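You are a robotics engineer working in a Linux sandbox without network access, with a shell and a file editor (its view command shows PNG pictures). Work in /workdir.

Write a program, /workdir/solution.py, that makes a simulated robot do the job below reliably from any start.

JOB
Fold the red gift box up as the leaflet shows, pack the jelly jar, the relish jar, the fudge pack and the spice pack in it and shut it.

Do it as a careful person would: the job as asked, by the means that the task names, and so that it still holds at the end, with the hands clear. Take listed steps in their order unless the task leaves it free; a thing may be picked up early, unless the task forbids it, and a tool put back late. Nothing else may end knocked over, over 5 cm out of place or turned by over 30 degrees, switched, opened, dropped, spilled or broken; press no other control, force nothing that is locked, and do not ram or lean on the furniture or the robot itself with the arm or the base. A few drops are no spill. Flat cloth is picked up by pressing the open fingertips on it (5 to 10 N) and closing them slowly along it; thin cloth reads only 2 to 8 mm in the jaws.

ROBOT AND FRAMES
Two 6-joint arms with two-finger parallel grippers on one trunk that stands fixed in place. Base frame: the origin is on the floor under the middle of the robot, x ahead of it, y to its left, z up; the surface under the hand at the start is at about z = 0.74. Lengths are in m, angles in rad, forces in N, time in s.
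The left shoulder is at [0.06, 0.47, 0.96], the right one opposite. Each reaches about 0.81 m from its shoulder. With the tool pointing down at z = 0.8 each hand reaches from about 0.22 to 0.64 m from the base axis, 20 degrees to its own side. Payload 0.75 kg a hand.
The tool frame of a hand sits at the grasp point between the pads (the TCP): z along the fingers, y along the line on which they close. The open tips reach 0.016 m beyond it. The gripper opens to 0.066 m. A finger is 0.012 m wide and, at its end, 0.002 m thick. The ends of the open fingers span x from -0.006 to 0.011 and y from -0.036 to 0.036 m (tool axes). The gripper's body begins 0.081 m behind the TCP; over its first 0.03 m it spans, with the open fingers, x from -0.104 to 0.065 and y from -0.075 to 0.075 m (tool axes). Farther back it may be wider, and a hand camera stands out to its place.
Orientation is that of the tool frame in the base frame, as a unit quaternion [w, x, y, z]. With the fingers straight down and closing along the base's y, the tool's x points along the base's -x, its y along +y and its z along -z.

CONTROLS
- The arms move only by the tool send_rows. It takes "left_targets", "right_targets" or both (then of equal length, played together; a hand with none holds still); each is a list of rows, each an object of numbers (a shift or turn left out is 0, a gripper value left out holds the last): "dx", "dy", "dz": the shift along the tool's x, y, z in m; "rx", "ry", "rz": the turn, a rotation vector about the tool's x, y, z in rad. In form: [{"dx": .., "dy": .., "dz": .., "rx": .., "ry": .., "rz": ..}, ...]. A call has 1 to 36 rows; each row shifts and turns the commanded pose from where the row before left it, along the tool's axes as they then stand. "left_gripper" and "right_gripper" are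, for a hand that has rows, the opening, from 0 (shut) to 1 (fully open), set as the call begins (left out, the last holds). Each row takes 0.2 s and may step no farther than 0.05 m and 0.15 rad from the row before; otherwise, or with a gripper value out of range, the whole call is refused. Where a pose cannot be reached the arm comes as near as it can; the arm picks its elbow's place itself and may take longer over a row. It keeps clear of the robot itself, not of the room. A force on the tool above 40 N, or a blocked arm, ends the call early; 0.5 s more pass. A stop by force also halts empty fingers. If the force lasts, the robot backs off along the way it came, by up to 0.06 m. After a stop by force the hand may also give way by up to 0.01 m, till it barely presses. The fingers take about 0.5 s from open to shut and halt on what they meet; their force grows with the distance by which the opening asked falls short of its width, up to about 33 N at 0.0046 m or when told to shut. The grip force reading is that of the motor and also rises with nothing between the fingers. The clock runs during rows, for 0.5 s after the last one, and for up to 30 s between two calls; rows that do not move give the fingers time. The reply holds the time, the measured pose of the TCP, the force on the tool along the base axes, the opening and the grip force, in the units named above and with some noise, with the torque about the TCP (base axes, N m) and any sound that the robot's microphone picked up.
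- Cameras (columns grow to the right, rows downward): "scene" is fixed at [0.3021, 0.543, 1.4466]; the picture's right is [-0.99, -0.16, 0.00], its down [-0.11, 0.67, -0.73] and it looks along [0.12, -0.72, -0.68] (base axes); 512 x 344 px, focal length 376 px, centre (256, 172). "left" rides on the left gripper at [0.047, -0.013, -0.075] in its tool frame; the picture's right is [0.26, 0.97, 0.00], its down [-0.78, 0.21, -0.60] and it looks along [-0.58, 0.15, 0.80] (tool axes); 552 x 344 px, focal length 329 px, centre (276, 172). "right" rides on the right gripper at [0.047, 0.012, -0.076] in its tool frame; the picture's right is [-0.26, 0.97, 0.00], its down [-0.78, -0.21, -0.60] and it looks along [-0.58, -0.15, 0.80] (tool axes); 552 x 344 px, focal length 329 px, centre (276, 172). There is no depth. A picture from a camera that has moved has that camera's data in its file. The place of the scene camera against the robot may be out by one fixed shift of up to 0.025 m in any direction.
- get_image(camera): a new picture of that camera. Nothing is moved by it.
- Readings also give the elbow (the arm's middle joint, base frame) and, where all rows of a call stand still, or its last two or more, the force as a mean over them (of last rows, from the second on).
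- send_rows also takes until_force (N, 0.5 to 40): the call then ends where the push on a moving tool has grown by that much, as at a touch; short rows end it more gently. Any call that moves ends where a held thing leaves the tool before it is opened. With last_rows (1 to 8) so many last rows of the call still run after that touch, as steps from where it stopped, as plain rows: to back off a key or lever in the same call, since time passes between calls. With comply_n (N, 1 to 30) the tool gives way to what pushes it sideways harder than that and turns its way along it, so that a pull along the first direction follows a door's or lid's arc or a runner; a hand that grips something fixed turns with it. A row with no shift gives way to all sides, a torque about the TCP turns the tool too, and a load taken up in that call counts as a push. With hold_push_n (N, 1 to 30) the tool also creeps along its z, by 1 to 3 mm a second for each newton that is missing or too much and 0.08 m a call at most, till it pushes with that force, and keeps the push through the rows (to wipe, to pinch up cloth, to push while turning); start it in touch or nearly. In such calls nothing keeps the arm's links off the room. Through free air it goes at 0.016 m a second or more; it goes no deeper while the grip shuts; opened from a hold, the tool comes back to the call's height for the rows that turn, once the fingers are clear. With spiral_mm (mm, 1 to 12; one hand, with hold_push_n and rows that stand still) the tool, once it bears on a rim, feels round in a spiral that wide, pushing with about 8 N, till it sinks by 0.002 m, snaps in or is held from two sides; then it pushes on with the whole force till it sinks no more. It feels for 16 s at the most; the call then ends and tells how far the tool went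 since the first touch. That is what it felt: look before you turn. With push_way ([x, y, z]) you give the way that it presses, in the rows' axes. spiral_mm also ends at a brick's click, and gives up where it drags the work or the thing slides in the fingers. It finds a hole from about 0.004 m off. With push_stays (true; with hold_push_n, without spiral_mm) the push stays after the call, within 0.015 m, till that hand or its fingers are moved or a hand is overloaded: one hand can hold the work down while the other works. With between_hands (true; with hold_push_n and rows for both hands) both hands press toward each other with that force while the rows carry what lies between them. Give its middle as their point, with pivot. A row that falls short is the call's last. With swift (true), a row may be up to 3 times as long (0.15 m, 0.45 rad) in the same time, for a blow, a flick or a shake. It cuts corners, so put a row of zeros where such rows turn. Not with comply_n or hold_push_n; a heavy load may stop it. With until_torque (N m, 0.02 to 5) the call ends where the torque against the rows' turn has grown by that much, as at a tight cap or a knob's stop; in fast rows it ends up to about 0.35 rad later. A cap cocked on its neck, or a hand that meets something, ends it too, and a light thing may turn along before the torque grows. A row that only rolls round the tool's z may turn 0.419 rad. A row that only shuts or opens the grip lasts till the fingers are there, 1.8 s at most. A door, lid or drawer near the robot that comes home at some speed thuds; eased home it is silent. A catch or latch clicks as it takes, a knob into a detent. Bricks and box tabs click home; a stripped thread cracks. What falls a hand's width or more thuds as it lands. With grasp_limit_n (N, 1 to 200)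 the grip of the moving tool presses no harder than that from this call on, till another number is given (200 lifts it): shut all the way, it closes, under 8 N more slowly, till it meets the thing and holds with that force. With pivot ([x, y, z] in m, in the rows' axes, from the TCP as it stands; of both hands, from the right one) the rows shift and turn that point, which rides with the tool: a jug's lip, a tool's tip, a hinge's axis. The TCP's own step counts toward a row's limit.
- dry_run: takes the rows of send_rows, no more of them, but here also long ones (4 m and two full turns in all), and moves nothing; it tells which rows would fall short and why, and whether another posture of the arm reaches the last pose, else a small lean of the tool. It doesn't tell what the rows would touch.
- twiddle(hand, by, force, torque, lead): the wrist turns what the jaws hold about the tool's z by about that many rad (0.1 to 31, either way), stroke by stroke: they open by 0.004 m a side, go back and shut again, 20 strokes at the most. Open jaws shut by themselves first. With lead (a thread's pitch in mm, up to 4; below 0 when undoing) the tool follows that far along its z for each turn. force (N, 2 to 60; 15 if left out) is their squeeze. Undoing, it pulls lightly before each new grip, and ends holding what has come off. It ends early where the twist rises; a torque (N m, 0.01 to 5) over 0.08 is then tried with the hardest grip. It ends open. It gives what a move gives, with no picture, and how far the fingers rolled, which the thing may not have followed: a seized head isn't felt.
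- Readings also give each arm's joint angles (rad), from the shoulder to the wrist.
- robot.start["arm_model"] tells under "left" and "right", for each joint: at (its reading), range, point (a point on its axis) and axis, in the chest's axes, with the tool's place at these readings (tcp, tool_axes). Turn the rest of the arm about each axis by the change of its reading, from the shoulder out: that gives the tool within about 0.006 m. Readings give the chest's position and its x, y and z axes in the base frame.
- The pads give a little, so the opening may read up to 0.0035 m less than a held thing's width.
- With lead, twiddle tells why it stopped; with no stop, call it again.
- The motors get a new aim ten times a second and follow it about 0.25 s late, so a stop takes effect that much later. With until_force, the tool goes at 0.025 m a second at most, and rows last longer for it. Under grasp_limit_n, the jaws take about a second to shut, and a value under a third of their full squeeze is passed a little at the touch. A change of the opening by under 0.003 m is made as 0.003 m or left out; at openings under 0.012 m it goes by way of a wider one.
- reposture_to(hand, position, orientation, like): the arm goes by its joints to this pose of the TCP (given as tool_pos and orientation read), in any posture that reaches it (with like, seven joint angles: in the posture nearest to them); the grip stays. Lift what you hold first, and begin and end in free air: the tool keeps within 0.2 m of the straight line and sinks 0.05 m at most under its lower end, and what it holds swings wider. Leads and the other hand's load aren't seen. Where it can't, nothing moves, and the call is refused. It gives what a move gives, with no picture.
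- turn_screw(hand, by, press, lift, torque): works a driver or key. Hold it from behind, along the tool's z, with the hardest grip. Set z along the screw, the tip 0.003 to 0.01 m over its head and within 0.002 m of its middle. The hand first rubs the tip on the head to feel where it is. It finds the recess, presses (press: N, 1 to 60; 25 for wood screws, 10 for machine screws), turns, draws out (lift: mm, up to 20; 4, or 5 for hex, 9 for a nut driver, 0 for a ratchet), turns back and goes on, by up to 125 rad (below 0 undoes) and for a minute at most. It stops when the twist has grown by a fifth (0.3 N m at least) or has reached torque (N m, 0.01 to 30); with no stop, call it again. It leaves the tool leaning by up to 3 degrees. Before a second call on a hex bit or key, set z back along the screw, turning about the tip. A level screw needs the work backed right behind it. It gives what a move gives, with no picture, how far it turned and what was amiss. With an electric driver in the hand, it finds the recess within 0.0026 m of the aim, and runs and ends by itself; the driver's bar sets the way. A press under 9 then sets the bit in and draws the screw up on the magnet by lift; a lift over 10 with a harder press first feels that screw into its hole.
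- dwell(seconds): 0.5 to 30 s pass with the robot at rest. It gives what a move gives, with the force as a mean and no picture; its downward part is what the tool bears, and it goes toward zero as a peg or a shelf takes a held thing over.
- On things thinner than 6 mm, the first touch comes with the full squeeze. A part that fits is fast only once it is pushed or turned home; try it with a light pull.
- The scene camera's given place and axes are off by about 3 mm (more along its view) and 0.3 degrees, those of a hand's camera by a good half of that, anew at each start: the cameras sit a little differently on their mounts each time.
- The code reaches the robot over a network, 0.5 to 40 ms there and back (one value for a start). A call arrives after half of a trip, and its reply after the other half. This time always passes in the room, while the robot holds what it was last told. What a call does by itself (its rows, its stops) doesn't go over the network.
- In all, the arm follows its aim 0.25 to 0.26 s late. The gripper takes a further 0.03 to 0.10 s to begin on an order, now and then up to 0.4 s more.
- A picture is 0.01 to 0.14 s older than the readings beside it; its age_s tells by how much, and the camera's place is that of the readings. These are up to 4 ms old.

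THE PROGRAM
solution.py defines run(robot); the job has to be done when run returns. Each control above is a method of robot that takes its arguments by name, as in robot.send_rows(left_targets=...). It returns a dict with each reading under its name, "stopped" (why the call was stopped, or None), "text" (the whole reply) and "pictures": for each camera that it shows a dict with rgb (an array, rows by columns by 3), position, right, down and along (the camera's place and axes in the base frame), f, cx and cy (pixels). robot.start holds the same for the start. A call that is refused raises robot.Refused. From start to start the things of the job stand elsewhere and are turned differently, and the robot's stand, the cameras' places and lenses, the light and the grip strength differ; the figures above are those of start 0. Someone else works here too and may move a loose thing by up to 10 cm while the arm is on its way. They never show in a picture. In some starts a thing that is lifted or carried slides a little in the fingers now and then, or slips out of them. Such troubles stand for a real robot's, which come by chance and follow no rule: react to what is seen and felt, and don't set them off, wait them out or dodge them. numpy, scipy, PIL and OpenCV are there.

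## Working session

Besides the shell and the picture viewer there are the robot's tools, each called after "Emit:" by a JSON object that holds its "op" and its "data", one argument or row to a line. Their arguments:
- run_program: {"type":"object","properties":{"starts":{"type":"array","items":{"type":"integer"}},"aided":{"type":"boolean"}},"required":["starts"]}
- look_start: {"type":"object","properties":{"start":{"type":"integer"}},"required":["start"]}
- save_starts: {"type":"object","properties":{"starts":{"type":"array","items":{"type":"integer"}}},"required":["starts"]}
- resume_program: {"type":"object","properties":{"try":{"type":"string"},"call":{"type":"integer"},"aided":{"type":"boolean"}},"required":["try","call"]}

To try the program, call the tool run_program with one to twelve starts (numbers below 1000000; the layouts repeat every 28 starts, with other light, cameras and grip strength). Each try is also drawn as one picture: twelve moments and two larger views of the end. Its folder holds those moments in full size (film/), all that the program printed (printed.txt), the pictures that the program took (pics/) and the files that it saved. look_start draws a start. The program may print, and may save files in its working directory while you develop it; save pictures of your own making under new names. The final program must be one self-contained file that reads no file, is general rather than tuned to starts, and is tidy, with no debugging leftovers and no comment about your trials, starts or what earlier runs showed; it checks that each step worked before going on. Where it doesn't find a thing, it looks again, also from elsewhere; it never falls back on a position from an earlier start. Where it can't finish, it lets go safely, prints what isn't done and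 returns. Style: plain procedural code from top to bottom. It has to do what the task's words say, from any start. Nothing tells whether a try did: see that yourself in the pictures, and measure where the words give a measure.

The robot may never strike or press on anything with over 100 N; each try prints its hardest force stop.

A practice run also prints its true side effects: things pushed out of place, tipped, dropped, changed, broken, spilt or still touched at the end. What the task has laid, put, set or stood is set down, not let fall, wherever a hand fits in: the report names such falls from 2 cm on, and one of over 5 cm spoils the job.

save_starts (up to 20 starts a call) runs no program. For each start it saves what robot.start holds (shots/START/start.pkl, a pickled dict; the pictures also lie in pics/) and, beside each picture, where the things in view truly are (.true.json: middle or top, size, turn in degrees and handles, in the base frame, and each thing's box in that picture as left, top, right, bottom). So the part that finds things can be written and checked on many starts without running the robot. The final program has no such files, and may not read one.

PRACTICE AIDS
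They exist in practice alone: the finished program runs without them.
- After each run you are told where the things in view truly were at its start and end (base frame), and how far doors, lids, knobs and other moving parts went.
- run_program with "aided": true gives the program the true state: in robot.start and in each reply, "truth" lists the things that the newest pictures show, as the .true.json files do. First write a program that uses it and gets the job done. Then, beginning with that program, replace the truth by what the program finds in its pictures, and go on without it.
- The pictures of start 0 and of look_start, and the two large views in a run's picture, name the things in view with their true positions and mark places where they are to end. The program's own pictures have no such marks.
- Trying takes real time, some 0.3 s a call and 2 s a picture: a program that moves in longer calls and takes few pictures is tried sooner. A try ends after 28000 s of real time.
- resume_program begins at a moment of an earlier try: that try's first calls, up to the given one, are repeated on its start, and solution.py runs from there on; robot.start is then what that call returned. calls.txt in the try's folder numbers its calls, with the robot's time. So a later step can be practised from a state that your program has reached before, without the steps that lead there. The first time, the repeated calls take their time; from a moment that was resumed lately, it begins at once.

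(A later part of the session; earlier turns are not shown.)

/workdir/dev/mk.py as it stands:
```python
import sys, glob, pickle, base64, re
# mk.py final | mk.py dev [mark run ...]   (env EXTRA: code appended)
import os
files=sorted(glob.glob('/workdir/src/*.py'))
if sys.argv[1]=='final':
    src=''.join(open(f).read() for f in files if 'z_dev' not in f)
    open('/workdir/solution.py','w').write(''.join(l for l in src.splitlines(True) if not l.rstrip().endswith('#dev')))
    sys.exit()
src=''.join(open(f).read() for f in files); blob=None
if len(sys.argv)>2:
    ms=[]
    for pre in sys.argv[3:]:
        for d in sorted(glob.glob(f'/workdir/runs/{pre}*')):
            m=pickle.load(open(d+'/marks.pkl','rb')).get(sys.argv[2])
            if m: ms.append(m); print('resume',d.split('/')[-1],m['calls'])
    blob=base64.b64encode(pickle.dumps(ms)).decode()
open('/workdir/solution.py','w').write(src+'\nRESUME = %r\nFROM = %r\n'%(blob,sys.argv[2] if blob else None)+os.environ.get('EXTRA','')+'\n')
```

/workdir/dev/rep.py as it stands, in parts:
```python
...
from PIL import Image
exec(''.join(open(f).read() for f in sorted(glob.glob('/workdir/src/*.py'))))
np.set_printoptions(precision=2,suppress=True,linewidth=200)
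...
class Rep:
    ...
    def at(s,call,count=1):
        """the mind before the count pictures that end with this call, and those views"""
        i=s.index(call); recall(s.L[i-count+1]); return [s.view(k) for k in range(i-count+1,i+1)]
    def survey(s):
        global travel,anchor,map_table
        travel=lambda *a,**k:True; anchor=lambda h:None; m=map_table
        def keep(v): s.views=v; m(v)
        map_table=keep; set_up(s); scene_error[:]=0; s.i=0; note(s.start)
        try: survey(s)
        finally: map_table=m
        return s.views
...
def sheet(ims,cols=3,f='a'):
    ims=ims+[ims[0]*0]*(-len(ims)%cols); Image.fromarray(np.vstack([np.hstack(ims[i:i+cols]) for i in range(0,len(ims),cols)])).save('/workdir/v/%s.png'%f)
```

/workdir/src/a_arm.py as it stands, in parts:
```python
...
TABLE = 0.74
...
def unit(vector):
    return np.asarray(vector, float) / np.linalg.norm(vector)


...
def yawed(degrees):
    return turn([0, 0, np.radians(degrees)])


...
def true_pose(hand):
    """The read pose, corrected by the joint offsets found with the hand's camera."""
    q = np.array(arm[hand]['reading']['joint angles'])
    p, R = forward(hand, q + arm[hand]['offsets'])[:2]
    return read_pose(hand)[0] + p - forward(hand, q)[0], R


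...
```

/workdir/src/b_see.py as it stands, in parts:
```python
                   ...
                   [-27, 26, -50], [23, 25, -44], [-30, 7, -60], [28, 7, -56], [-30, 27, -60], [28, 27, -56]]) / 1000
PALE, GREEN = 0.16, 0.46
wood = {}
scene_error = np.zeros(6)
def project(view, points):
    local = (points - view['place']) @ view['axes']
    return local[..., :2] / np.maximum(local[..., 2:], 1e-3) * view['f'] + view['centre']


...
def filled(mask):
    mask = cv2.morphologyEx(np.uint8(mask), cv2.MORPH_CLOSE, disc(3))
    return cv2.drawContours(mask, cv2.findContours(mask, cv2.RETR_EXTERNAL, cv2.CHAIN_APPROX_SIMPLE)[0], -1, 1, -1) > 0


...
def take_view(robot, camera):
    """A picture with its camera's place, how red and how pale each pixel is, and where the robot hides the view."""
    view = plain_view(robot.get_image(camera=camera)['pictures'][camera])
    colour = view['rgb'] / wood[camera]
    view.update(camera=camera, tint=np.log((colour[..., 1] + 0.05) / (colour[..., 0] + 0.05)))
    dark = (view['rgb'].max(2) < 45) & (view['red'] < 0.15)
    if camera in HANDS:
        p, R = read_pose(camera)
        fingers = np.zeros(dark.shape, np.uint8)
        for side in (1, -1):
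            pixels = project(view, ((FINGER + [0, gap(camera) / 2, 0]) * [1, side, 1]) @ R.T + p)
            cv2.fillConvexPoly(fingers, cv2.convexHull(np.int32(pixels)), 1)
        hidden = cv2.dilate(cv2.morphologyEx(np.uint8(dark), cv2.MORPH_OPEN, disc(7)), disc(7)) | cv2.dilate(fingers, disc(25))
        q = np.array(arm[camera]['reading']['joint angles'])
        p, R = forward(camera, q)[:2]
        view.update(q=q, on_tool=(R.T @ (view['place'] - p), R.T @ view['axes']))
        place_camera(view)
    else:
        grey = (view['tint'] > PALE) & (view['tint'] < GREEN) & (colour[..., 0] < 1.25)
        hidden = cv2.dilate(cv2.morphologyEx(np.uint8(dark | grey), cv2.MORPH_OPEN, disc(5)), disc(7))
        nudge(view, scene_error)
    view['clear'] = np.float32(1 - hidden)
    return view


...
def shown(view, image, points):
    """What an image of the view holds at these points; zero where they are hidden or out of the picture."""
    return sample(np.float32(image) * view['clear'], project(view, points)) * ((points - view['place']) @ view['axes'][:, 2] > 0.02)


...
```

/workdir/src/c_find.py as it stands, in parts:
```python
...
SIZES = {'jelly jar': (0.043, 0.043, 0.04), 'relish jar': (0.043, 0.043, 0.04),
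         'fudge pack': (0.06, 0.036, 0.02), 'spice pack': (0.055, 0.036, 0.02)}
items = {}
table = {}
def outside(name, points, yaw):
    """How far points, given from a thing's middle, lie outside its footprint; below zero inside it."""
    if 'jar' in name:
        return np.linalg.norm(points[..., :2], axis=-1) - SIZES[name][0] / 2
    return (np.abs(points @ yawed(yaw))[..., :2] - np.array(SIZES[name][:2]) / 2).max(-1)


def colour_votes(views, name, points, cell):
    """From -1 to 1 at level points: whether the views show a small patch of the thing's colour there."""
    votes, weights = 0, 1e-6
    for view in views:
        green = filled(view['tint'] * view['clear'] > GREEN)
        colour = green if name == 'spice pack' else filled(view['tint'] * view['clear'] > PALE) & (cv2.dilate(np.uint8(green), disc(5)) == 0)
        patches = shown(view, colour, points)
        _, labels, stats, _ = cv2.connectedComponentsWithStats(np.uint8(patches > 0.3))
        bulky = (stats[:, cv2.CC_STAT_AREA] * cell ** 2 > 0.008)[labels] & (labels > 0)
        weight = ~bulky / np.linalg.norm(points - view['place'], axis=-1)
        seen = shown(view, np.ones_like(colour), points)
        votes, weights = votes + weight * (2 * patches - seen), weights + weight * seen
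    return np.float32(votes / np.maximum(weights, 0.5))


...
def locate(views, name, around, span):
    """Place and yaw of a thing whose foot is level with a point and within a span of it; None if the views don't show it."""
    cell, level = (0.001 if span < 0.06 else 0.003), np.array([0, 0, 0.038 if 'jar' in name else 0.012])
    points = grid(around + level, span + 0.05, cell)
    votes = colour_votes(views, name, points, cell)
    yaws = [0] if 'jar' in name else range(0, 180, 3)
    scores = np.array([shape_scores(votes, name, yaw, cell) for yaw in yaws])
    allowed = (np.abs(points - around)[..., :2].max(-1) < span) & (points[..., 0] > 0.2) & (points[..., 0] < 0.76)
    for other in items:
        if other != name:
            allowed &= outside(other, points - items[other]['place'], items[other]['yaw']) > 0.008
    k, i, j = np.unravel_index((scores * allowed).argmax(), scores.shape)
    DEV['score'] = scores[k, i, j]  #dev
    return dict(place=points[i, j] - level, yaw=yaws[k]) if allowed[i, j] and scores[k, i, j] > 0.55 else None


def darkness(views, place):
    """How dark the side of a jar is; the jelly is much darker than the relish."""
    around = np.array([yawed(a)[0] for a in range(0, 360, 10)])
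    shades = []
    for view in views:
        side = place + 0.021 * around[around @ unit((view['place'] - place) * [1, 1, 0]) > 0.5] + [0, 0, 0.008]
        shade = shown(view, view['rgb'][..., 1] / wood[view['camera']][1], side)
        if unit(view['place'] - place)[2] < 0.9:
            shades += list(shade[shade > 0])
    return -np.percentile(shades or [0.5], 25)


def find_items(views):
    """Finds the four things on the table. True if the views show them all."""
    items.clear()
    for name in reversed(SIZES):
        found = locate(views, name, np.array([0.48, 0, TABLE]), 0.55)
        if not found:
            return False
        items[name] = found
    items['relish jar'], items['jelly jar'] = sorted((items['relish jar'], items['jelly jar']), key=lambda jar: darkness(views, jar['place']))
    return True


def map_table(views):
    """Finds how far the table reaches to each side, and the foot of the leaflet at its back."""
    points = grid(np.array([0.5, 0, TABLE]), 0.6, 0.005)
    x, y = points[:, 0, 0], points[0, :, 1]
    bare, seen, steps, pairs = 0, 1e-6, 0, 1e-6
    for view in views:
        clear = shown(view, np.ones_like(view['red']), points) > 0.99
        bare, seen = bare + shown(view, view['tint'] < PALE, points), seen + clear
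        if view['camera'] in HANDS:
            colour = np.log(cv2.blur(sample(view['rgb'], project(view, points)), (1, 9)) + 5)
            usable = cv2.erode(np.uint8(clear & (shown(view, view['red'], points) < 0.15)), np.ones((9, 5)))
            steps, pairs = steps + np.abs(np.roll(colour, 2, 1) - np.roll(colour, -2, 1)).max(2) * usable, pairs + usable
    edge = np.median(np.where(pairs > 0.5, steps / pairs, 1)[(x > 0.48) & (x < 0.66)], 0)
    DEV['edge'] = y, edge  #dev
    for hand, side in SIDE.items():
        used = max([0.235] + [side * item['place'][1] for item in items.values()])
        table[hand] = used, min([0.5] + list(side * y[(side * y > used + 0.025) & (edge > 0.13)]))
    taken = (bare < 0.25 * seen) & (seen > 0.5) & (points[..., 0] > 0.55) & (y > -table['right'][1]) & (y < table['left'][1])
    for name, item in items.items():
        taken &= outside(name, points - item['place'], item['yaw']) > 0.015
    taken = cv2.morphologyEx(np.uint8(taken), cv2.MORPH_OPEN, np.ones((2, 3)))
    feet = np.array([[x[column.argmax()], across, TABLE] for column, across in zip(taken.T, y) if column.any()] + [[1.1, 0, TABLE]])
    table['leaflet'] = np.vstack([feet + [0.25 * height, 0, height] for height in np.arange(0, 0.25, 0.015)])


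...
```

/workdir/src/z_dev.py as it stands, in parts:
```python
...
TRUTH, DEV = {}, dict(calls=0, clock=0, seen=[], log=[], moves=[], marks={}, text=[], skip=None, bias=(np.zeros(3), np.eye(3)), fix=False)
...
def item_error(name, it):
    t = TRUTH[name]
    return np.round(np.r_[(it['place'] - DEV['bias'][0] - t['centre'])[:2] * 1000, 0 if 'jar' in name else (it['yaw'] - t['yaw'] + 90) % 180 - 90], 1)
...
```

```bash
cd /workdir; python3 - <<'EOF'
def edit(p,*pairs):
    p='/workdir/src/'+p; s=open(p).read()
    for a,b in zip(pairs[::2],pairs[1::2]):
        assert s.count(a)==1,(s.count(a),a); s=s.replace(a,b)
    open(p,'w').write(s)
open('/workdir/dev/ed.py','w').write('''def edit(p,*pairs):
    p='/workdir/src/'+p; s=open(p).read()
    for a,b in zip(pairs[::2],pairs[1::2]):
        assert s.count(a)==1,(s.count(a),a); s=s.replace(a,b)
    open(p,'w').write(s)
''')
edit('b_see.py',"PALE, GREEN = 0.16, 0.46\n","PALE = 0.16\n",
"grey = (view['tint'] > PALE) & (view['tint'] < GREEN) & (colour[..., 0] < 1.25)","grey = (view['tint'] > PALE) & (view['red'] > -0.07) & (colour[..., 0] < 1.25)")
edit('c_find.py',"green = filled(view['tint'] * view['clear'] > GREEN)","green = filled((view['tint'] * view['clear'] > 2 * PALE) & (view['red'] < -0.095))",
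"        weight = ~bulky / np.linalg.norm(points - view['place'], axis=-1)\n","        weight = ~bulky * (view['place'][2] - points[..., 2]) ** 2 / np.linalg.norm(points - view['place'], axis=-1) ** 3\n",
"np.maximum(weights, 0.5)","np.maximum(weights, 0.3)",
"(points[..., 0] > 0.2) &","(points[..., 0] > 0.25) &",
'''def darkness(views, place):
    """How dark the side of a jar is; the jelly is much darker than the relish."""
    around = np.array([yawed(a)[0] for a in range(0, 360, 10)])
    shades = []
    for view in views:
        side = place + 0.021 * around[around @ unit((view['place'] - place) * [1, 1, 0]) > 0.5] + [0, 0, 0.008]
        shade = shown(view, view['rgb'][..., 1] / wood[view['camera']][1], side)
        if unit(view['place'] - place)[2] < 0.9:
            shades += list(shade[shade > 0])
    return -np.percentile(shades or [0.5], 25)
''','''def yellowness(views, place):
    """How yellow the side of a jar is in the view that shows it best: the relish is yellow, the jelly dark red."""
    side, most = place + [0, 0, 0.006] + 0.021 * np.array([yawed(a)[0] for a in range(0, 360, 10)]), 0
    for view in views:
        colour = view['rgb'] / wood[view['camera']] + 0.05
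        most = max(most, np.percentile(shown(view, np.log(colour[..., 1] / colour[..., 2]), side), 90))
    return most
''',
"items['relish jar'], items['jelly jar'] = sorted((items['relish jar'], items['jelly jar']), key=lambda jar: darkness(views, jar['place']))",
"items['jelly jar'], items['relish jar'] = sorted((items['jelly jar'], items['relish jar']), key=lambda jar: yellowness(views, jar['place']))",
"""    edge = np.median(np.where(pairs > 0.5, steps / pairs, 1)[(x > 0.48) & (x < 0.66)], 0)
""","""    near = np.min([outside(name, points - item['place'], item['yaw']) for name, item in items.items()], 0)
    known = (pairs > 0.5) & (near > 0.015) & (points[..., 0] > 0.3) & (points[..., 0] < 0.72)
    edge = np.array([np.percentile(column[rows], 35) if rows.sum() > 8 else 1 for column, rows in zip((steps / pairs).T, known.T)])
""",
"""    taken = (bare < 0.25 * seen) & (seen > 0.5) & (points[..., 0] > 0.55) & (y > -table['right'][1]) & (y < table['left'][1])
    for name, item in items.items():
        taken &= outside(name, points - item['place'], item['yaw']) > 0.015
""","""    taken = (bare < 0.25 * seen) & (seen > 0.5) & (near > 0.015) & (points[..., 0] > 0.55) & (y > -table['right'][1]) & (y < table['left'][1])
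""")
EOF
cat > /tmp/v6.py <<'EOF'
exec(open('/workdir/dev/rep.py').read())
for d in sorted(glob.glob('/workdir/runs/'+sys.argv[1]+'*')):
    out=lambda *a: None if a[0]=='   ' else print(*a)
    print(d[-11:]); r=Rep(d.split('/')[-1]); V=r.survey()
    y,e=DEV['edge']; print(' '.join('%.0f:%.0f'%(a*1000,b*100) for a,b in zip(y,e) if 0.99>b>0.09 and 0.24<abs(a)<0.5),'| yellow',[round(float(yellowness(V,np.r_[TRUTH[n]['centre'][:2],TABLE])),2) for n in ('jelly jar','relish jar')])
EOF
python3 /tmp/v6.py 041 2>&1 | cut -c1-220
```

```text
/041_start0
bias [-3.5 -1.5  0. ] 0.49 cpu 4.1 items [ 0.5 -1.5  0. ] [1.5 2.5 0. ] [-0.5 -0.5 -4. ] [-0.5  4.5 -2. ]
table [0.23 0.5 ] [0.33 0.42] leaflet [ 0.72 -0.11  0.74] scene [-4.4 -7.9 11.2 -1.3  0.5  1.6]
-435:29 -430:27 -425:28 -420:28 | yellow [0.1, 1.77]
041_start10
bias [3.3 1.3 0. ] 0.11 cpu 4.0 items [-1.3 -1.3  0. ] [5.7 3.7 0. ] [-0.3  0.7  2. ] [ 2.7 -0.3  0. ]
table [0.34 0.5 ] [0.23 0.27] leaflet [0.68 0.35 0.74] scene [10.2  7.8  8.4  0.9 -1.4  0.8]
-285:29 -280:34 -275:36 -270:36 | yellow [0.1, 1.62]
041_start16
bias [ 2.1 -1.5  0. ] -0.32 cpu 3.8 items [ 2.9 -3.5  0. ] [ 0.9 -1.5  0. ] [ 3.9 -2.5 -2. ] [-0.1  1.5 -5. ]
table [0.25 0.5 ] [0.23 0.33] leaflet [ 0.68 -0.26  0.74] scene [-4.6  0.4  7.9 -0.3  0.2 -1.4]
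-340:28 -335:43 -330:42 -325:40 -320:11 -300:9 -295:9 -290:10 -285:10 -280:10 -275:10 -270:11 -250:11 | yellow [0.07, 1.49]
/041_start3
bias [-1.5 -1.9  0. ] -0.16 cpu 3.8 items [-0.5 -1.1  0. ] [-0.5  2.9  0. ] [-2.5 -3.1 -5. ] [-1.5  2.9  0. ]
table [0.24 0.5 ] [0.27 0.37] leaflet [0.66 0.07 0.74] scene [ 3.2 -1.9 15.3  0.1 -0.1  0.3]
-390:15 -385:32 -380:31 -375:31 -370:14 | yellow [0.16, 1.57]
/041_start8
bias [-3.7  0.5  0. ] 0.24 cpu 3.8 items [-2.3  0.5  0. ] [1.7 3.5 0. ] [-1.3  1.5  1. ] [-0.3  5.5  7. ]
table [0.37 0.5 ] [0.23 0.27] leaflet [0.59 0.26 0.74] scene [-4.8  7.7  2.3  0.6  0.2  2.4]
-285:16 -280:44 -275:38 -270:38 245:10 270:10 275:26 280:23 285:29 290:19 | yellow [0.14, 1.6]
```

```bash
cd /workdir; sed -i 's/(edge > 0.13)/(edge > 0.15)/' src/c_find.py; EXTRA="DEV['fix']=True" python3 dev/mk.py dev; python3 dev/mock2.py 3 all | tail -2
```

```text
707s == creased
746s == end
```

Emit:
{"op": "run_program", "data": {
  "starts": [3],
  "aided": true
}}

```text
start 3: the program ran to its end; ended at 522 s after 296 calls; force stops 0; side effects: none; picture: runs/042_start3/film.png
truly, at the start (base frame, m): red gift box middle [0.305, -0.045, 0.741], turned -96.0 degrees; jelly jar middle [0.422, 0.243, 0.76], turned 3.0 degrees; red gift box inside top [0.309, -0.046, 0.743], turned -96.0 degrees; relish jar middle [0.455, -0.271, 0.76], turned 12.0 degrees; fudge pack middle [0.574, 0.194, 0.75], turned 5.0 degrees; spice pack middle [0.546, -0.253, 0.75], turned -39.0 degrees; red gift box right outer wall middle [0.291, -0.176, 0.741], turned to 0.0 degrees (shut 90.0, open 0.0); red gift box right back ear middle [0.386, -0.179, 0.741], turned to 0.0 degrees (shut 90.0, open 0.0); red gift box right wall top middle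 [0.287, -0.211, 0.741], turned to 0.0 degrees (shut 90.0, open 0.0); red gift box back wall middle [0.401, -0.056, 0.741], turned to -0.0 degrees (shut 90.0, open 0.0); red gift box right inner wall middle [0.283, -0.246, 0.741], turned to 0.0 degrees (shut 90.0, open 0.0); red gift box left wall top middle [0.323, 0.121, 0.741], turned to 0.0 degrees (shut 90.0, open 0.0); red gift box left inner wall middle [0.327, 0.156, 0.741], turned to 0.0 degrees (shut 90.0, open 0.0); red gift box left outer wall middle [0.319, 0.085, 0.741], turned to 0.0 degrees (shut 90.0, open 0.0); red gift box right front ear middle [0.197, -0.158, 0.741], turned to -0.0 degrees (shut 90.0, open 0.0); red gift box front wall middle [0.209, -0.035, 0.741], turned to 0.0 degrees (shut 90.0, open 0.0)
truly, at the end (base frame, m): red gift box middle [0.392, -0.014, 0.741], turned -84.0 degrees; jelly jar middle [0.668, 0.244, 0.76], turned -5.0 degrees; red gift box inside top [0.396, -0.014, 0.743], turned -84.0 degrees; relish jar middle [0.496, -0.339, 0.76], turned 2.0 degrees; fudge pack middle [0.584, 0.242, 0.75], turned 6.0 degrees; spice pack middle [0.58, -0.269, 0.75], turned -10.0 degrees; red gift box right wall top middle [0.406, -0.153, 0.796], turned to 33.8 degrees (shut 90.0, open 0.0); red gift box right inner wall middle [0.403, -0.124, 0.812], turned to 70.7 degrees (shut 90.0, open 0.0); red gift box left inner wall middle [0.371, 0.187, 0.743], turned to 1.1 degrees (shut 90.0, open 0.0); red gift box right front ear middle [0.362, -0.115, 0.776], turned to 85.9 degrees (shut 90.0, open 0.0); red gift box left wall top middle [0.375, 0.152, 0.742], turned to 1.0 degrees (shut 90.0, open 0.0); red gift box right outer wall middle [0.404, -0.132, 0.767], turned to 51.6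 degrees (shut 90.0, open 0.0); red gift box left front ear middle [0.343, 0.075, 0.776], turned to 91.6 degrees (shut 90.0, open 0.0); red gift box left lid wing middle [0.48, 0.106, 0.865], turned to 0.1 degrees (shut 90.0, open 0.0); red gift box left outer wall middle [0.379, 0.116, 0.742], turned to 0.4 degrees (shut 90.0, open 0.0); red gift box right lid wing middle [0.503, -0.115, 0.865], turned to 0.2 degrees (shut 90.0, open 0.0)
truly, parts that move: red gift box right outer wall turns from 90 (shut) to 0 (open) degrees: 0 at the start, 0 to 90.4 on the way, 51.6 at the end; red gift box right back ear turns from 90 (shut) to 0 (open) degrees: 0 at the start, -2.9 to 148.1 on the way, 88.1 at the end; red gift box right wall top turns from 90 (shut) to 0 (open) degrees: 0 at the start, -0.3 to 60.6 on the way, 33.8 at the end; red gift box back wall turns from 90 (shut) to 0 (open) degrees: -0 at the start, -0 to 140 on the way, 82.4 at the end; red gift box right inner wall turns from 90 (shut) to 0 (open) degrees: 0 at the start, 0 to 123.2 on the way, 70.7 at the end; red gift box left wall top turns from 90 (shut) to 0 (open) degrees: 0 at the start, -0.7 to 1.6 on the way, 1 at the end; red gift box left inner wall turns from 90 (shut) to 0 (open) degrees: 0 at the start, 0 to 1.2 on the way, 1.1 at the end; red gift box left outer wall turns from 90 (shut) to 0 (open) degrees: 0 at the start, 0 to 2.3 on the way, 0.4 at the end
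Stopped: the tabs of the right wall do not click home. Not done: fold the box; pack the jars and the packs; shut the lid.
```

```bash
cd /workdir; cat runs/042*/dev.txt | cut -c1-200
```

```text
bias [-1.2 -1.8  0. ] -0.14 cpu 4.1 items [-0.8 -1.2  0. ] [-0.8  2.8  0. ] [ 0.2 -0.2 -5. ] [1.2 2.8 0. ]
table [0.24 0.5 ] [0.27  0.375] leaflet [0.66 0.07 0.74] scene [ 3.5 -1.7 15.   0.1 -0.2  0.2]
    [-7.  1. -3. 28. 12. 73.] [ 0.1  0.6 -0.3 -0.8 -0.5 -0.6]
    [-2. -1. -1. 10.  8. 13.] [ 1.1  0.7  0.1 -0.9  0.1 -0. ]
22 20s == <lambda>  | 305 -45 741 y-6 t0
   item 25 fudge pack 0.78 [ 9.2  0.8 -5. ] [574. 194. 750.] 0
27 32s   took fudge pack [250.9 268.8   0.2] g36.2 [-10.   6.   4.]  | 305 -45 741 y-6 t0
30 36s   down [255.5 316.9   3.1] g36.2 [ 2. -1.  4.]  | 305 -45 741 y-6 t0
   item 33 fudge pack 0.68 [ 9.2  1.8 -3. ] [584. 242. 750.] 0
   item 40 spice pack 0.73 [ 5.2 -4.2  6. ] [ 546. -253.  750.] 0
42 52s   took spice pack [267.8 185.1   3. ] g35.8 [-10.  -5.   3.]  | 305 -45 741 y-6 t0
45 57s   down [306.6 191.6   3.1] g35.8 [-15.  -6.   6.]  | 305 -45 741 y-6 t0
   item 48 spice pack 0.57 [ 9.2 -1.2 46. ] [ 580. -269.  750.] 0
   item 52 relish jar 0.70 [-0.8  1.8  0. ] [ 455. -271.  760.] 0
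54 69s   took relish jar [175.6 206.9  14.6] g41.9 [2. 1. 5.]  | 305 -45 741 y-6 t0
57 74s   down [223.8 270.1  14.8] g41.9 [-0. -0.  7.]  | 305 -45 741 y-6 t0
   item 60 relish jar 0.77 [-0.8  0.8  0. ] [ 496. -339.  760.] 0
   item 67 jelly jar 0.73 [ 2.2 -1.2  0. ] [422. 243. 760.] 0
69 91s   took jelly jar [ 91.8 299.4  13.8] g41.9 [ 2. -1.  4.]  | 305 -45 741 y-6 t0
72 97s   down [334.2 325.2  13.8] g41.9 [-19.   8.   8.]  | 305 -45 741 y-6 t0
   item 75 jelly jar 0.73 [1.2 0.8 0. ] [668. 244. 760.] 0
75 100s == <lambda>  | 305 -45 741 y-6 t0
   see 80 find_box share 0.93 err [-0.1 -0.7 -0. ] 
   see 90 find_box share 0.93 err [0.1 0.1 0.5] 
90 116s   dragged  | 285 -2 742 y0 t0
   see 95 look share 0.88 err [ 0.2 -0.2  0.6] 
97 126s   butt [ 90.1 153.4  -0. ] g66.1 [-9. 21. 12.]  | 285 -2 742 y0 t0
99 130s   up [92.2 87.1 50.3] g66.1 [-9. 11.  2.]  | 276 -28 742 y2 t0
   see 103 look share 0.92 err [-0.1  1.   0.1] *lbe-0
   see 106 look share 0.87 err [-0.1  0.1  0.2] 
108 148s   butt [ 88.7 154.    0.1] g66.1 [-10.  22.  12.]  | 276 -28 742 y2 t0
110 152s   up [91.3 82.2 60.1] g65.5 [-7.  8. 10.] lbe=99 | 278 -29 742 y1 t0
   see 114 look share 0.94 err [0.4 1.2 0.4] *lbe-0
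118 165s   pinch [104.8 108.6  17.6] g1.8 [-13.   8.   6.] lbe=48 | 278 -29 742 y1 t0
123 189s   held [ 36.2 113.6  38.9] g2.0 [ 4. -3. -3.] front=2 back=140 lbe=-27 | 348 -27 744 y-3 t2
   see 131 find_box share 0.85 err [-0.5  0.6  0.4] *back+0
131 202s == back front=2? back=81? lbe=6? | 353 -27 742 y-3 t0
   see 141 find_box share 0.87 err [-0.2 -0.8 -0.2] 
141 215s   dragged front=2? back=81? lbe=6? | 419 -2 741 y1 t0
141 215s == work front=2? back=81? lbe=6? | 419 -2 741 y1 t0
   see 146 look share 0.84 err [ 0.2 -1.  -0.3] 
148 232s   butt [-127.6   30.9   -1.5] g66.1 [-17. -13.  11.] back=78 lbe=6 | 419 -2 741 y1 t0
150 235s   up [-110.3   31.5   39.9] g66.1 [-7. -6. -4.] front=40 back=77 lbe=5 | 423 -2 742 y2 t0
   see 153 look share 0.87 err [ 0.4 -1.1  0.4] *front+1
161 268s   over [-21.6  -6.7  33.4] g44.5 [-6. -9.  6.] front=138 back=77 lfe=-4 lbe=5 rfe=-4 | 430 -1 742 y4 t0
   see 167 find_box share 0.88 err [-0.6 -0.8 -0.1] *front+2
167 276s == front front=82? back=77? lbe=5 | 429 0 741 y5 t0
170 284s   pinch [-65.7  47.   40. ] g2.0 [-5. -6.  3.] front=84 back=76 lbe=5? | 430 0 742 y4 t0
   see 173 look share 0.89 err [-0.4 -1.   0.2] 
178 310s   over [41.  57.2 26. ] g0.0 [-5.  4.  4.] front=84 back=72 lbe=147 | 429 1 742 y5 t0
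185 336s   over [-35.3  59.5  24.8] g0.0 [-3.  5.  3.] front=84 back=72 lfe=154 | 429 0 742 y5 t0
   see 190 look share 0.87 err [-0.1  0.7 -0.1] *lfe-2 *lbe+4
   see 197 find_box share 0.89 err [-0.3 -0.8  0.7] 
197 353s == lears front=82? back=72? | 429 1 741 y4 t0
200 361s   pinch [-68.1  47.7  39.3] g2.0 [-4.  6.  5.] front=84 back=72 | 429 0 742 y4 t0
   see 203 look share 0.88 err [ 0.1 -0.2  0.5] 
208 388s   over [43.7 56.9 26.6] g0.0 [-4. -3.  4.] front=84 back=70 rbe=148 | 428 0 742 y4 t0
215 413s   over [-33.6  63.3  27.8] g0.0 [ 5.  3. -3.] front=84 back=70 rfe=144 | 428 1 742 y4 t0
   see 220 look share 0.89 err [-0.1 -1.   0.4] *rfe+4 *rbe+2
220 422s == rears front=84 back=70? rfe=86 | 428 0 742 y4 t0
   see 223 look share 0.81 err [-0.2  0.9  0.4] 
225 429s   butt [-40.3 236.5   0.2] g66.1 [ -9. -19.  13.] front=85 back=70? rfe=86 | 425 -2 741 y4 t0
227 432s   up [-36.3 209.4  54.3] g66.1 [ -7. -11.   2.] front=85 back=70? rfe=86 rt=16 ri=36 | 427 1 741 y5 t0
   see 230 look share 0.83 err [0.1 0.1 0.2] *ri-3
235 448s   up [-25.7 105.   43.6] g65.9 [-2. -5.  2.] front=85 back=70? ro=81 rt=3 ri=14 | 427 1 742 y5 t0
   see 238 look share 0.80 err [-0.9 -0.4  0.3] *ro+3 *ri-5
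238 451s == router front=85 back=70 rfe=86 ro=27 ri=10 | 427 1 742 y5 t0
   see 245 look share 0.83 err [-1.  -1.1  0.7] *back+1
248 467s   pinch [90.2 66.6 72.9] g1.8 [-9.  4.  5.] front=82? back=71 rfe=86 ro=28 ri=10 | 429 1 741 y4 t0
   see 251 look share 0.72 err [-0.6  0.4  0.6] 
251 469s == held front=82? back=87 lid=3 rfe=86? ro=28 ri=10 | 427 1 741 y5 t0
254 474s   over [-35.6 113.4 124.5] g65.5 [ 2.  0. -8.] front=82? lid=3 rfe=86 ro=73 rt=6 ri=17 | 427 2 742 y5 t0
256 476s   over [-35.2  58.3 104.7] g65.5 [-6. -7.  5.] front=82? lid=2 rt=16 ri=33 | 427 2 741 y5 t0
258 478s   over [-34.6  44.6  73.9] g65.9 [-5. -6.  5.] front=82 lid=2 rt=36 ri=53 | 427 2 741 y5 t0
260 479s   down 202 [-32.2  49.3  55.9] g52.9 [-7. -8.  4.] front=82 lid=2 rt=44 ri=68 | 426 2 741 y5 t0
262 480s   down 225 [-28.8  58.9  38.5] g39.4 [-7. -9.  5.] front=82 lid=2 rt=43 ri=96 | 426 3 741 y5 t0
264 482s   down 248 [-28.2  72.2  27. ] g24.7 [-7. -8.  4.] front=82 lid=2 rt=42 ri=118 | 427 3 741 y5 t0
266 484s   pinched [-30.3  95.5   8.4] g8.1 [ 5. 10. -9.] front=82 lid=2 rt=57 ri=122 | 426 0 742 y6 t0
270 488s   slid [-29.6  96.1   3.2] g8.3 [-6. -6. 17.] front=83 lid=2 rt=60 ri=119 | 426 0 741 y6 t0
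272 491s   pinched [-29.8  97.    6.7] g8.3 [ 2.  2. -6.] front=83 lid=2 rt=59 ri=121 | 426 -2 743 y6 t1
276 495s   slid [-29.7  97.1   3.1] g8.3 [-3. -1. 18.] front=83 lid=2 rt=61 ri=119 | 426 -1 741 y6 t0
278 498s   pinched [-29.3  97.7   6.7] g8.3 [ 1.  2. -4.] front=83 lid=2 rt=59 ri=121 | 426 -2 743 y6 t1
282 502s   slid [-28.5  97.    3. ] g8.5 [-3. -2. 17.] front=83 rt=60 ri=119 | 427 -1 741 y6 t0
284 504s   pinched [-29.8  97.2   5.8] g8.3 [ 5.  7. -4.] front=83 lid=2 rt=59 ri=120 | 426 -2 743 y6 t1
288 508s   slid [-29.7  96.5   3. ] g8.5 [-6. -3. 18.] front=83 lid=2 rt=60 ri=119 | 425 -1 741 y6 t0
296 522s END front=82? back=82? rfe=86 ro=52 rt=34 ri=71 | 392 -14 741 y6 t0
```

```bash
cd /workdir; grep -n "def roll_side" -A42 old/src6/d_fold.py; grep -n "def lift_outer\|def raise_side\|def push_outer" -A22 old/src6/d_fold.py | head -60; ls runs | tr '\n' ' '; grep -h -A3 -B9 "slid" runs/03[0-9]*start3/printed.txt | cut -c1-170 | tail -64
```

```text
003_start0 004_start0 005_start16 006_start16 007_start16 008_start16 009_start0 010_start0 011_start0 012_start0 012_start26 012_start8 013_start0 014_start0 015_start26 015_start3 016_start26 017_start26 017_start3 018_start26 018_start3 019_start3 020_start3 021_start3 022_start3 023_start3 024_start3 025_start3 026_start3 027_start3 028_start3 029_start3 030_start3 031_start16 031_start3 032_start3 033_start3 034_start3 035_start3 036_start3 037_start3 038_start3 039_start3 040_start3 041_start0 041_start10 041_start16 041_start3 041_start8 042_start3 203 409s   over [-35.3  47.9  72.2] g66.1 [-4. -4.  5.] front=83 back=90 lfe=90? lbe=90 rfe=91 rbe=90 ro=88 rt=53 ri=39 | 428 3 741 y2 t0
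205 410s   down 202 [-34.1  49.8  54.8] g53.1 [-8. -8.  5.] front=83 back=90 lfe=90 lbe=90 rfe=91 rbe=90 ro=90 rt=71 ri=40 | 428 3 741 y2 t0
207 411s   down 225 [-29.6  58.7  39.5] g39.1 [-7. -8.  4.] front=84 back=90 lfe=90? lbe=90 rfe=92 rbe=90 ro=90 rt=88 ri=47 | 428 4 741 y2 t0
209 412s   down 248 [-27.5  71.9  29.4] g22.7 [-6. -7.  6.] front=86 back=90 lfe=90? lbe=90 rfe=90 rbe=90 ro=90 rt=98 ri=62 | 429 6 741 y2 t0
211 414s   pinched [-25.8  91.7  25. ] g8.5 [5. 9. 3.] front=83 back=90 lfe=90? lbe=90 rfe=90 rbe=90 ro=90 rt=70 ri=110 | 429 4 741 y2 t0
   ! call 213 ['heard: click, click']
214 417s   slid [-25.1  91.8  23.2] g8.5 [-8. -6. 34.] front=84 back=90 lfe=90? lbe=90 rfe=90 rbe=90 ro=90 rt=80 ri=100 | 429 4 741 y2 t0
215 418s == right front=87 back=90 lfe=90? lbe=90 rfe=90 rbe=90 ro=90 rt=80 ri=100 | 429 4 741 y2 t0
218 421s   free front=87 back=90 lfe=90? lbe=90 rfe=90 rbe=90 ro=90 rt=81 ri=99 | 429 4 741 y2 t0
221 429s   butt [-40.7 240.1  -0.1] g66.1 [-12.  23.  21.] front=87 back=90? lfe=90 lbe=90? rfe=90 rbe=90 ro=90 rt=82 ri=98 | 429 9 742 y3 t0
--
234 451s   away [-27.9 244.2  21.1] g65.9 [  9.  -3. -10.] front=88 back=90? lfe=90? lbe=90? lo=33 rfe=90 rbe=90 ro=90 rt=85 ri=96 | 430 7 742 y3 t0
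234 451s == louter front=88 back=90? lfe=90? lbe=90? lo=33 rfe=90 rbe=90 ro=90 rt=85 ri=96 | 430 7 742 y3 t0
237 456s   over [-35.4 114.3 125.8] g65.9 [-1.  2. -4.] front=88 back=90? lfe=90 lbe=90? lo=78 lt=3 li=7 rfe=90 rbe=90 ro=90 rt=86 ri=95 | 430 7 743 y3 t1
239 459s   over [-35.5  61.2 102.7] g65.7 [-8. 10.  4.] front=88? back=90? lfe=90 lbe=90 lo=90 lt=20 li=31 rfe=90 rbe=90 ro=90 rt=86 ri=94 | 430 7 743 y3 t1
241 460s   over [-35.1  48.7  71. ] g65.9 [-4.  6.  7.] front=88? back=90? lfe=90 lbe=90 lo=90 lt=59 li=32 rfe=90 rbe=90 ro=90 rt=86 ri=94 | 431 7 741 y3 t0
243 461s   down 202 [-33.3  51.4  53.1] g52.9 [-6.  9.  4.] front=88? back=90? lfe=90 lbe=90 lo=90 lt=81 li=31 rfe=90 rbe=90 ro=90 rt=86 ri=94 | 430 7 741 y3 t0
245 462s   down 225 [-29.   59.4  38. ] g39.1 [-7.  9.  5.] front=88? back=90? lfe=90 lbe=90 lo=90 lt=99 li=34 rfe=90 rbe=90 ro=90 rt=87 ri=94 | 431 5 741 y3 t0
247 463s   down 248 [-25.9  73.6  28.2] g23.4 [-5.  8.  6.] front=88? back=90? lfe=90 lbe=90 lo=90 lt=99 li=60 rfe=90 rbe=90 ro=90 rt=87 ri=93 | 433 4 741 y2 t0
249 467s   pinched [-25.3  88.9  23.9] g16.6 [  6. -11.   2.] front=88? back=90? lfe=90 lbe=90 lo=89 lt=79 li=91 rfe=90 rbe=90 ro=90 rt=87 ri=93 | 433 4 741 y2 t0
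252 470s   slid [-26.2  88.   13.1] g19.1 [-1. -2. 18.] front=88 back=90? lfe=90 lbe=90? lo=89 lt=78 li=91 rfe=90 rbe=90? ro=90 rt=87 ri=93 | 433 4 741 y2 t0
258 477s   home front=87 back=90 lfe=90 lbe=90? lo=90? lt=69? li=109 rfe=90 rbe=90? ro=90 rt=88 ri=92 | 433 4 742 y2 t0
263 484s   home front=87? back=90? lfe=90 lbe=90? lo=90 lt=69 li=109 rfe=90 rbe=90? ro=90 rt=87 ri=92 | 433 4 741 y2 t0
265 484s == left front=87 back=90? lfe=90 lbe=90? lo=90 lt=69 li=109 rfe=90? rbe=90? ro=90 rt=87 ri=92 | 433 4 741 y2 t0
--
199 405s   over [-35.4 114.7 124.4] g65.9 [ 2. -0. -7.] front=83? back=90 lfe=90 lbe=90 rfe=91 rbe=90 ro=72? rt=7 ri=17 | 428 2 742 y2 t0
201 407s   over [-35.2  61.3 104.6] g65.9 [-6. -8.  5.] front=83? back=90 lfe=90 lbe=90 rfe=91 rbe=90 ro=90 rt=16 ri=31 | 428 2 741 y2 t0
203 409s   over [-35.2  47.4  73.2] g66.1 [-4. -4.  5.] front=83 back=90 lfe=90? lbe=90 rfe=91 rbe=90 ro=88 rt=51 ri=39 | 428 3 741 y2 t0
205 410s   down 202 [-33.9  50.1  55.4] g53.1 [-8. -8.  5.] front=83 back=90 lfe=90 lbe=90 rfe=91 rbe=90 ro=90 rt=70 ri=40 | 428 3 741 y2 t0
207 411s   down 225 [-29.7  58.6  39.9] g37.3 [-7. -8.  5.] front=84 back=90 lfe=90? lbe=90 rfe=92 rbe=90 ro=90 rt=86 ri=49 | 428 4 741 y2 t0
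209 412s   down 248 [-27.7  72.3  29.1] g22.7 [-6. -7.  5.] front=86 back=90 lfe=90? lbe=90 rfe=90 rbe=90 ro=90 rt=98 ri=63 | 429 5 741 y2 t0
211 414s   pinched [-27.2  94.6  15.6] g8.3 [ 2.  4. -5.] front=84 back=91 lfe=90? lbe=90 rfe=90 rbe=90 ro=90 rt=69 ri=111 | 430 2 742 y3 t0
   ! call 213 ['heard: click, click']
214 417s   slid [-26.2  95.3   3.5] g9.2 [ 4.  6. 12.] front=84 back=91 lfe=90? lbe=90 rfe=90 rbe=90 ro=90 rt=81 ri=100 | 430 1 741 y3 t0
215 418s == right front=84 back=91 lfe=90? lbe=90 rfe=90 rbe=90 ro=90 rt=81 ri=100 | 430 1 741 y3 t0
218 421s   free front=84 back=91 lfe=90? lbe=90 rfe=90 rbe=90 ro=90 rt=81 ri=100 | 430 1 742 y3 t0
221 429s   butt [-39.8 235.6  -0.1] g66.1 [-9. 18. 12.] front=84 back=91? lfe=90 lbe=90? rfe=90 rbe=90 ro=90 rt=81 ri=100 | 430 0 742 y3 t0
--
199 405s   over [-35.8 114.6 124.1] g65.9 [ 2. -0. -7.] front=83? back=90 lfe=90 lbe=90 rfe=91 rbe=90 ro=72? rt=7 ri=17 | 428 2 742 y2 t0
201 407s   over [-35.5  60.8 104.6] g65.9 [-6. -8.  5.] front=83? back=90 lfe=90 lbe=90 rfe=91 rbe=90 ro=90 rt=16 ri=32 | 428 2 741 y2 t0
203 409s   over [-35.5  47.6  72.4] g66.1 [-4. -4.  5.] front=83 back=90 lfe=90? lbe=90 rfe=91 rbe=90 ro=88 rt=52 ri=40 | 428 3 741 y2 t0
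205 410s   down 202 [-34.2  50.4  55.4] g53.1 [-8. -8.  5.] front=83 back=90 lfe=90 lbe=90 rfe=91 rbe=90 ro=90 rt=70 ri=40 | 428 3 741 y2 t0
207 411s   down 225 [-29.8  59.1  40.3] g37.1 [-6. -8.  4.] front=84 back=90 lfe=90? lbe=90 rfe=92 rbe=90 ro=90 rt=86 ri=50 | 428 4 741 y2 t0
209 412s   down 248 [-27.4  72.4  28.8] g22.3 [-6. -7.  5.] front=86 back=90 lfe=90? lbe=90 rfe=90 rbe=90 ro=89 rt=97 ri=65 | 429 6 741 y2 t0
211 414s   pinched [-27.8  95.4  14.3] g8.3 [-3. -2. -7.] front=84 back=91 lfe=90? lbe=90 rfe=90 rbe=90 ro=90 rt=70 ri=110 | 429 1 742 y3 t0
   ! call 213 ['heard: click, click']
214 417s   slid [-26.2  96.4   3.7] g9.2 [ 2.  3. 13.] front=84 back=91 lfe=90? lbe=90 rfe=90 rbe=90 ro=90 rt=80 ri=100 | 430 0 741 y3 t0
215 418s == right front=84 back=91 lfe=90? lbe=90 rfe=90 rbe=90 ro=90 rt=80 ri=100 | 430 0 741 y3 t0
218 421s   free front=84 back=91 lfe=90? lbe=90 rfe=90 rbe=90 ro=90 rt=80 ri=100 | 430 0 742 y3 t0
221 429s   butt [-40.9 238.8  -0.2] g66.1 [-10.  21.  20.] front=84 back=91? lfe=90 lbe=90 rfe=90 rbe=90 ro=90 rt=80 ri=100 | 427 3 742 y3 t0
--
234 451s == louter front=84 back=91 lfe=90? lbe=90? lo=30 li=6 rfe=90 rbe=90 ro=90 rt=81 ri=100 | 429 -1 741 y2 t0
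237 456s   over [-36.  113.7 124.2] g65.9 [-1.  2. -6.] front=84? back=91? lfe=90 lbe=90? lo=77 lt=6 li=11 rfe=90 rbe=90 ro=90 rt=81 ri=100 | 429 -1 741 y2 t0
239 459s   over [-36.   60.7 102.2] g65.9 [-8.  9.  5.] front=84? back=91? lfe=90 lbe=90 lo=90 lt=24 li=26 rfe=90 rbe=90 ro=90 rt=81 ri=100 | 429 -1 741 y2 t0
241 460s   over [-35.9  46.8  71.4] g66.1 [-5.  6.  6.] front=84? back=91? lfe=90 lbe=90 lo=90 lt=64 li=26 rfe=90 rbe=90 ro=90 rt=81 ri=100 | 429 -1 741 y2 t0
243 461s   down 202 [-33.   50.6  53.5] g53.1 [-7.  9.  4.] front=84? back=91? lfe=90 lbe=90 lo=90 lt=86 li=25 rfe=90 rbe=90 ro=90 rt=81 ri=100 | 429 -1 741 y2 t0
245 462s   down 225 [-28.5  60.8  38.5] g37.6 [-6. 10.  5.] front=84? back=91? lfe=90 lbe=90 lo=90 lt=88 li=48 rfe=90 rbe=90 ro=90 rt=81 ri=100 | 429 -2 741 y2 t0
247 464s   down 248 [-27.4  74.3  24.8] g24.3 [-6. 10.  5.] front=84? back=91? lfe=90 lbe=90 lo=90 lt=88 li=74 rfe=90 rbe=90 ro=90 rt=81 ri=100 | 430 -3 741 y2 t0
249 466s   pinched [-28.9  93.6  13.4] g8.1 [-3. -1. -5.] front=84? back=91? lfe=90 lbe=90 lo=90 lt=69 li=111 rfe=90 rbe=90 ro=90 rt=81 ri=99 | 430 -3 742 y2 t0
   ! call 251 ['heard: click, click']
252 469s   slid [-27.9  94.    4.1] g9.4 [ 0. -2. 14.] front=84 back=91 lfe=90 lbe=90? lo=90 lt=80 li=100 rfe=90 rbe=90? ro=90 rt=81 ri=99 | 430 -3 741 y2 t0
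258 476s   home front=84 back=91 lfe=90 lbe=90? lo=90? lt=80? li=99 rfe=90 rbe=90? ro=90 rt=81 ri=99 | 430 -3 742 y2 t0
263 482s   home front=89? back=91? lfe=90 lbe=90? lo=90 lt=80 li=100 rfe=90 rbe=90? ro=90 rt=81 ri=99 | 428 -2 741 y1 t0
265 482s == left front=89 back=91? lfe=90? lbe=90? lo=90 lt=80 li=100 rfe=90? rbe=90? ro=90 rt=81 ri=99 | 428 -2 741 y1 t0
```

```bash
cd /workdir; cat dev/mont.py; python3 - <<'EOF'
import pickle
L=pickle.load(open('/workdir/runs/042_start3/log.pkl','rb'))
print([(i,l['n'],l['cam']) for i,l in enumerate(L) if l['n']>245])
EOF
```

```text
import sys, glob, pickle, numpy as np
from PIL import Image, ImageDraw
# usage: mont.py run [cols] [scale] [from] [to]
d=sorted(glob.glob(f'/workdir/runs/{sys.argv[1]}*'))[-1]
cols=int(sys.argv[2]) if len(sys.argv)>2 else 3
sc=float(sys.argv[3]) if len(sys.argv)>3 else 1
fs=[f for f in sorted(glob.glob(d+'/pics/*.png')) if not f.split('/')[-1].startswith('000')]
if len(sys.argv)>4: fs=eval('fs['+sys.argv[4]+']') if ':' in sys.argv[4] else [fs[int(i)] for i in sys.argv[4].split(',')]
W,H=int(552*sc),int(344*sc)
out=Image.new('RGB',(W*cols,H*((len(fs)+cols-1)//cols)))
for i,f in enumerate(fs):
    im=Image.open(f).convert('RGB')
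    if 'scene' not in f: im=im.rotate(180)
    im=Image.fromarray((255*(np.array(im)/255.)**0.7).astype(np.uint8))
    im=im.resize((int(im.width*sc),H),Image.LANCZOS); ImageDraw.Draw(im).text((3,3),f.split('/')[-1],fill=(255,255,0))
    out.paste(im,(W*(i%cols),H*(i//cols)))
out.save('/workdir/v/a.png'); print(d,len(fs))
[(83, 250, 'scene'), (84, 251, 'right'), (85, 254, 'scene'), (86, 256, 'scene'), (87, 258, 'scene'), (88, 260, 'scene'), (89, 262, 'scene'), (90, 264, 'scene'), (91, 270, 'right'), (92, 276, 'right'), (93, 282, 'right'), (94, 288, 'right')]
```

```bash
cd /workdir; grep -n "def roll" -A46 old/src6/*.py | cut -d- -f3- | head -70; for r in 031_start3 035_start3; do sed -n '/== rears/,/== right/p' runs/$r/printed.txt | sed 's/lfe=[0-9?]* lbe=[0-9?]*//; s/rfe=[0-9?]* rbe=[0-9?]*//' | cut -c1-130 | head -18; done
```

```text
170 354s == rears front=84 back=70   | 427 5 742 y2 t0
173 360s   butt [-40.  237.6   0.4] g66.1 [ -7. -20.  17.] front=85 back=70   | 421 1 741 y1 t0
175 363s   up [-36.3 208.5  55.3] g66.1 [-10. -13.   7.] front=85 back=70   rt=18 ri=36 | 423 4 741 y2 t0
178 364s   lifted [-41.6 212.5  48.9] g66.1 [11.  6. -5.] front=85 back=70   rt=3 ri=13 | 423 4 742 y2 t0
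183 379s   up [-26.6 103.7  46.1] g66.1 [-3. -6.  3.] front=85 back=70   ro=83 rt=5 ri=14 | 423 4 742 y2 t0
186 382s   away [-25.8 243.9  23. ] g66.1 [ 7.  3. -9.] front=85 back=70   ro=28 rt=2 ri=10 | 423 4 742 y2 t0
186 382s == router front=85 back=70   ro=28 rt=2 ri=10 | 423 4 742 y2 t0
194 398s   pinched [90.1 67.5 75.4] g1.8 [-3.  2.  3.] front=83? back=71   ro=29 rt=2 ri=10 | 428 2 742 y2 t0
196 399s   holds [64.9 68.  79.8] g1.8 [11. -5.  1.] front=83? back=89 lid=2   ro=29 rt=2 ri=10 | 428 2 741 y2 t0
196 399s == held front=83? back=89 lid=2   ro=29 rt=2 ri=10 | 428 2 741 y2 t0
199 405s   over [-35.5 114.6 124.6] g65.9 [ 2. -0. -7.] front=83? back=90   ro=72? rt=7 ri=17 | 428 2 742 y2 t0
201 407s   over [-35.2  61.2 104.6] g65.9 [-6. -8.  5.] front=83? back=90   ro=90 rt=16 ri=31 | 428 2 741 y2 t0
203 409s   over [-35.1  47.5  73.2] g66.1 [-5. -5.  5.] front=83 back=90   ro=89 rt=51 ri=39 | 428 3 741 y2 t0
205 410s   down 202 [-33.6  50.2  55.1] g53.1 [-7. -8.  4.] front=83 back=90   ro=90 rt=71 ri=40 | 428 3 741 y2 t0
207 410s   down 225 [-29.5  58.9  39.8] g37.1 [-6. -8.  5.] front=84 back=90   ro=90 rt=85 ri=51 | 428 4 741 y2 t0
209 411s   down 248 [-27.4  72.7  29. ] g22.3 [-7. -7.  5.] front=86 back=90   ro=89 rt=98 ri=64 | 429 5 741 y2 t0
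213 413s   pinched [-27.3  86.7  29.3] g16.9 [ 7. 14.  4.] front=84 back=90   ro=89 rt=83 ri=84 | 429 5 741 y2 t0
213 413s == right front=84 back=90   ro=89 rt=83 ri=84 | 429 5 741 y2 t0
```

```bash
cd /workdir; ls old old/src6; grep -rn "def .*roll\|def over" old dev | head; grep -n "def over" -B6 -A42 $(grep -rl "def over(outer" old | tail -1) | cut -d- -f2- | cut -c1-190
```

```text
old:
src6

old/src6:
a_arm.py
b_see.py
d_fold.py
e_items.py
f_lid.py
z_dev.py
old/src6/f_lid.py:74:def over_corner(hand, lid, tuck, radius, opening=0.055):
old/src6/d_fold.py:282:    def over(outer, inner, radius, tilt, opening):
dev/rep.py:30:def overlay(view,placed=None):
    anchor(hand)
    snap(robot, 'scene', hand); say('  away', hand, 0.033)


def curl(robot, hand):
    """Folds the inner wall over with the upper finger while the lower one takes the outer wall, and pinches both."""
282:    def over(outer, inner, radius, tilt, opening):
        top = outer + 0.3 * (inner - outer)
        w = 0.0983 + 0.0649 * cos(outer) + 0.0068 * cos(top) + radius * cos(inner) + CARD / 2 * sin(inner)
        z = CARD / 2 + 0.0649 * sin(outer) + 0.0068 * sin(top) + radius * sin(inner) - CARD / 2 * cos(inner)
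        return astride(hand, w + opening * cos(tilt), z - opening * sin(tilt), tilt, opening)
    move(robot, hand, [over(22, 34, 0.075, 46, FULL_GAP)], FULL_GAP, 0.015)
    for stage in ([(26, 38, 0.056, 46), (42, 58, 0.056, 45), (60, 80, 0.057, 42), (72, 98, 0.057, 38)], [(80, 122, 0.057, 35), (85, 145, 0.056, 35)], [(87, 165, 0.053, 32), (88, 182, 0.05, 3
        move(robot, hand, [over(*point, FULL_GAP) for point in stage], step=0.008, push=box_way(hand, [0, -1, 0]))
        snap(robot, 'scene'); say('  over', hand, -0.033)
    for inner, tilt, opening in ((202, 20, 0.053), (225, 8, 0.039), (248, 0, 0.024)):
        move(robot, hand, [over(88, inner, 0.049, tilt, opening)], opening, step=0.008, push=box_way(hand, [0, -1, 0]))
        snap(robot, 'scene')
        say('  down %d' % inner, hand, -opening / 2)
        if arm[hand]['reading']['wrist_force'][2] > 22:
            raise Stuck('blocked')
    wide, high, low = (astride(hand, 0.0953 + opening / 2, z, 0, opening) for z, opening in ((0.013, 0.026), (0.014, 0.009), (0.005, 0.009)))
    for _ in range(3):
        move(robot, hand, [wide] * 4, 0.026, push=DOWN * 5)
        move(robot, hand, [high] * 4, 0, grasp_limit_n=200)
        say('  pinched', hand)
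        move(robot, hand, [high] * 3, 0, grasp_limit_n=5)
        sounds.clear()
        move(robot, hand, [low] * 3, step=0.003, push=DOWN * 10)
        snap(robot, hand); say('  slid', hand)
        if 'click' in sounds:
            break
    move(robot, hand, [low] * 3, 0, push=DOWN * 10, grasp_limit_n=200)
    box['angles'].update({hand + name: 90 for name in (' outer', ' top', ' inner', ' front ear', ' back ear')}, front=90, back=90)
```

```bash
cd /workdir; cat > /tmp/v9.py <<'EOF'
exec(open('/workdir/dev/rep.py').read())
r=Rep(sys.argv[1]); ims=[]
calls=[l['n'] for l in r.L if 'see_item' in l['by']]
if len(sys.argv)>2: calls=eval('calls['+sys.argv[2]+']')
for c in calls:
    v=r.at(c)[0]; name=min(SIZES,key=lambda n:np.linalg.norm(TRUTH[n]['centre']-true_pose(v['camera'])[0]))
    t=TRUTH[name]; foot=np.array(t['centre'])+DEV['bias'][0]-[0,0,SIZES[name][2]/2]
    found=locate([v],name,foot,0.035); print(c,name,found and item_error(name,found),round(float(DEV['score']),2))
    im=np.uint8(255*(np.clip(v['rgb'],0,255)/255)**.7); b=np.dstack([255*(v['tint']>PALE),255*((v['tint']>2*PALE)&(v['red']<-0.095)),255*(1-v['clear'])]).astype(np.uint8)
    s=SIZES[name]
    for z in (0,s[2]):
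        P=foot+[0,0,z]+(np.array([yawed(a)[0] for a in range(0,360,15)])*s[0]/2 if 'jar' in name else np.array([[1,1,0],[1,-1,0],[-1,-1,0],[-1,1,0]])*np.array(s)/2@yawed(t['yaw']).T)
        for x in (im,b): cv2.polylines(x,[np.int32(project(v,P))],True,(0,255,255),1)
    ims.append(cv2.resize(np.hstack([im[:,100:450],b[:,100:450]]),None,fx=0.7,fy=0.7))
sheet(ims,3)
EOF
python3 /tmp/v9.py 042*
```

```text
25 fudge pack [ 9.  0. -2.] 0.77
33 fudge pack [10.  1.  0.] 0.68
40 spice pack [ 5. -4.  6.] 0.73
48 spice pack [ 9. -1. 46.] 0.57
52 relish jar [0. 2. 0.] 0.7
60 relish jar [0. 1. 0.] 0.77
67 jelly jar [ 2. -1.  0.] 0.72
75 jelly jar [1. 1. 0.] 0.73
```

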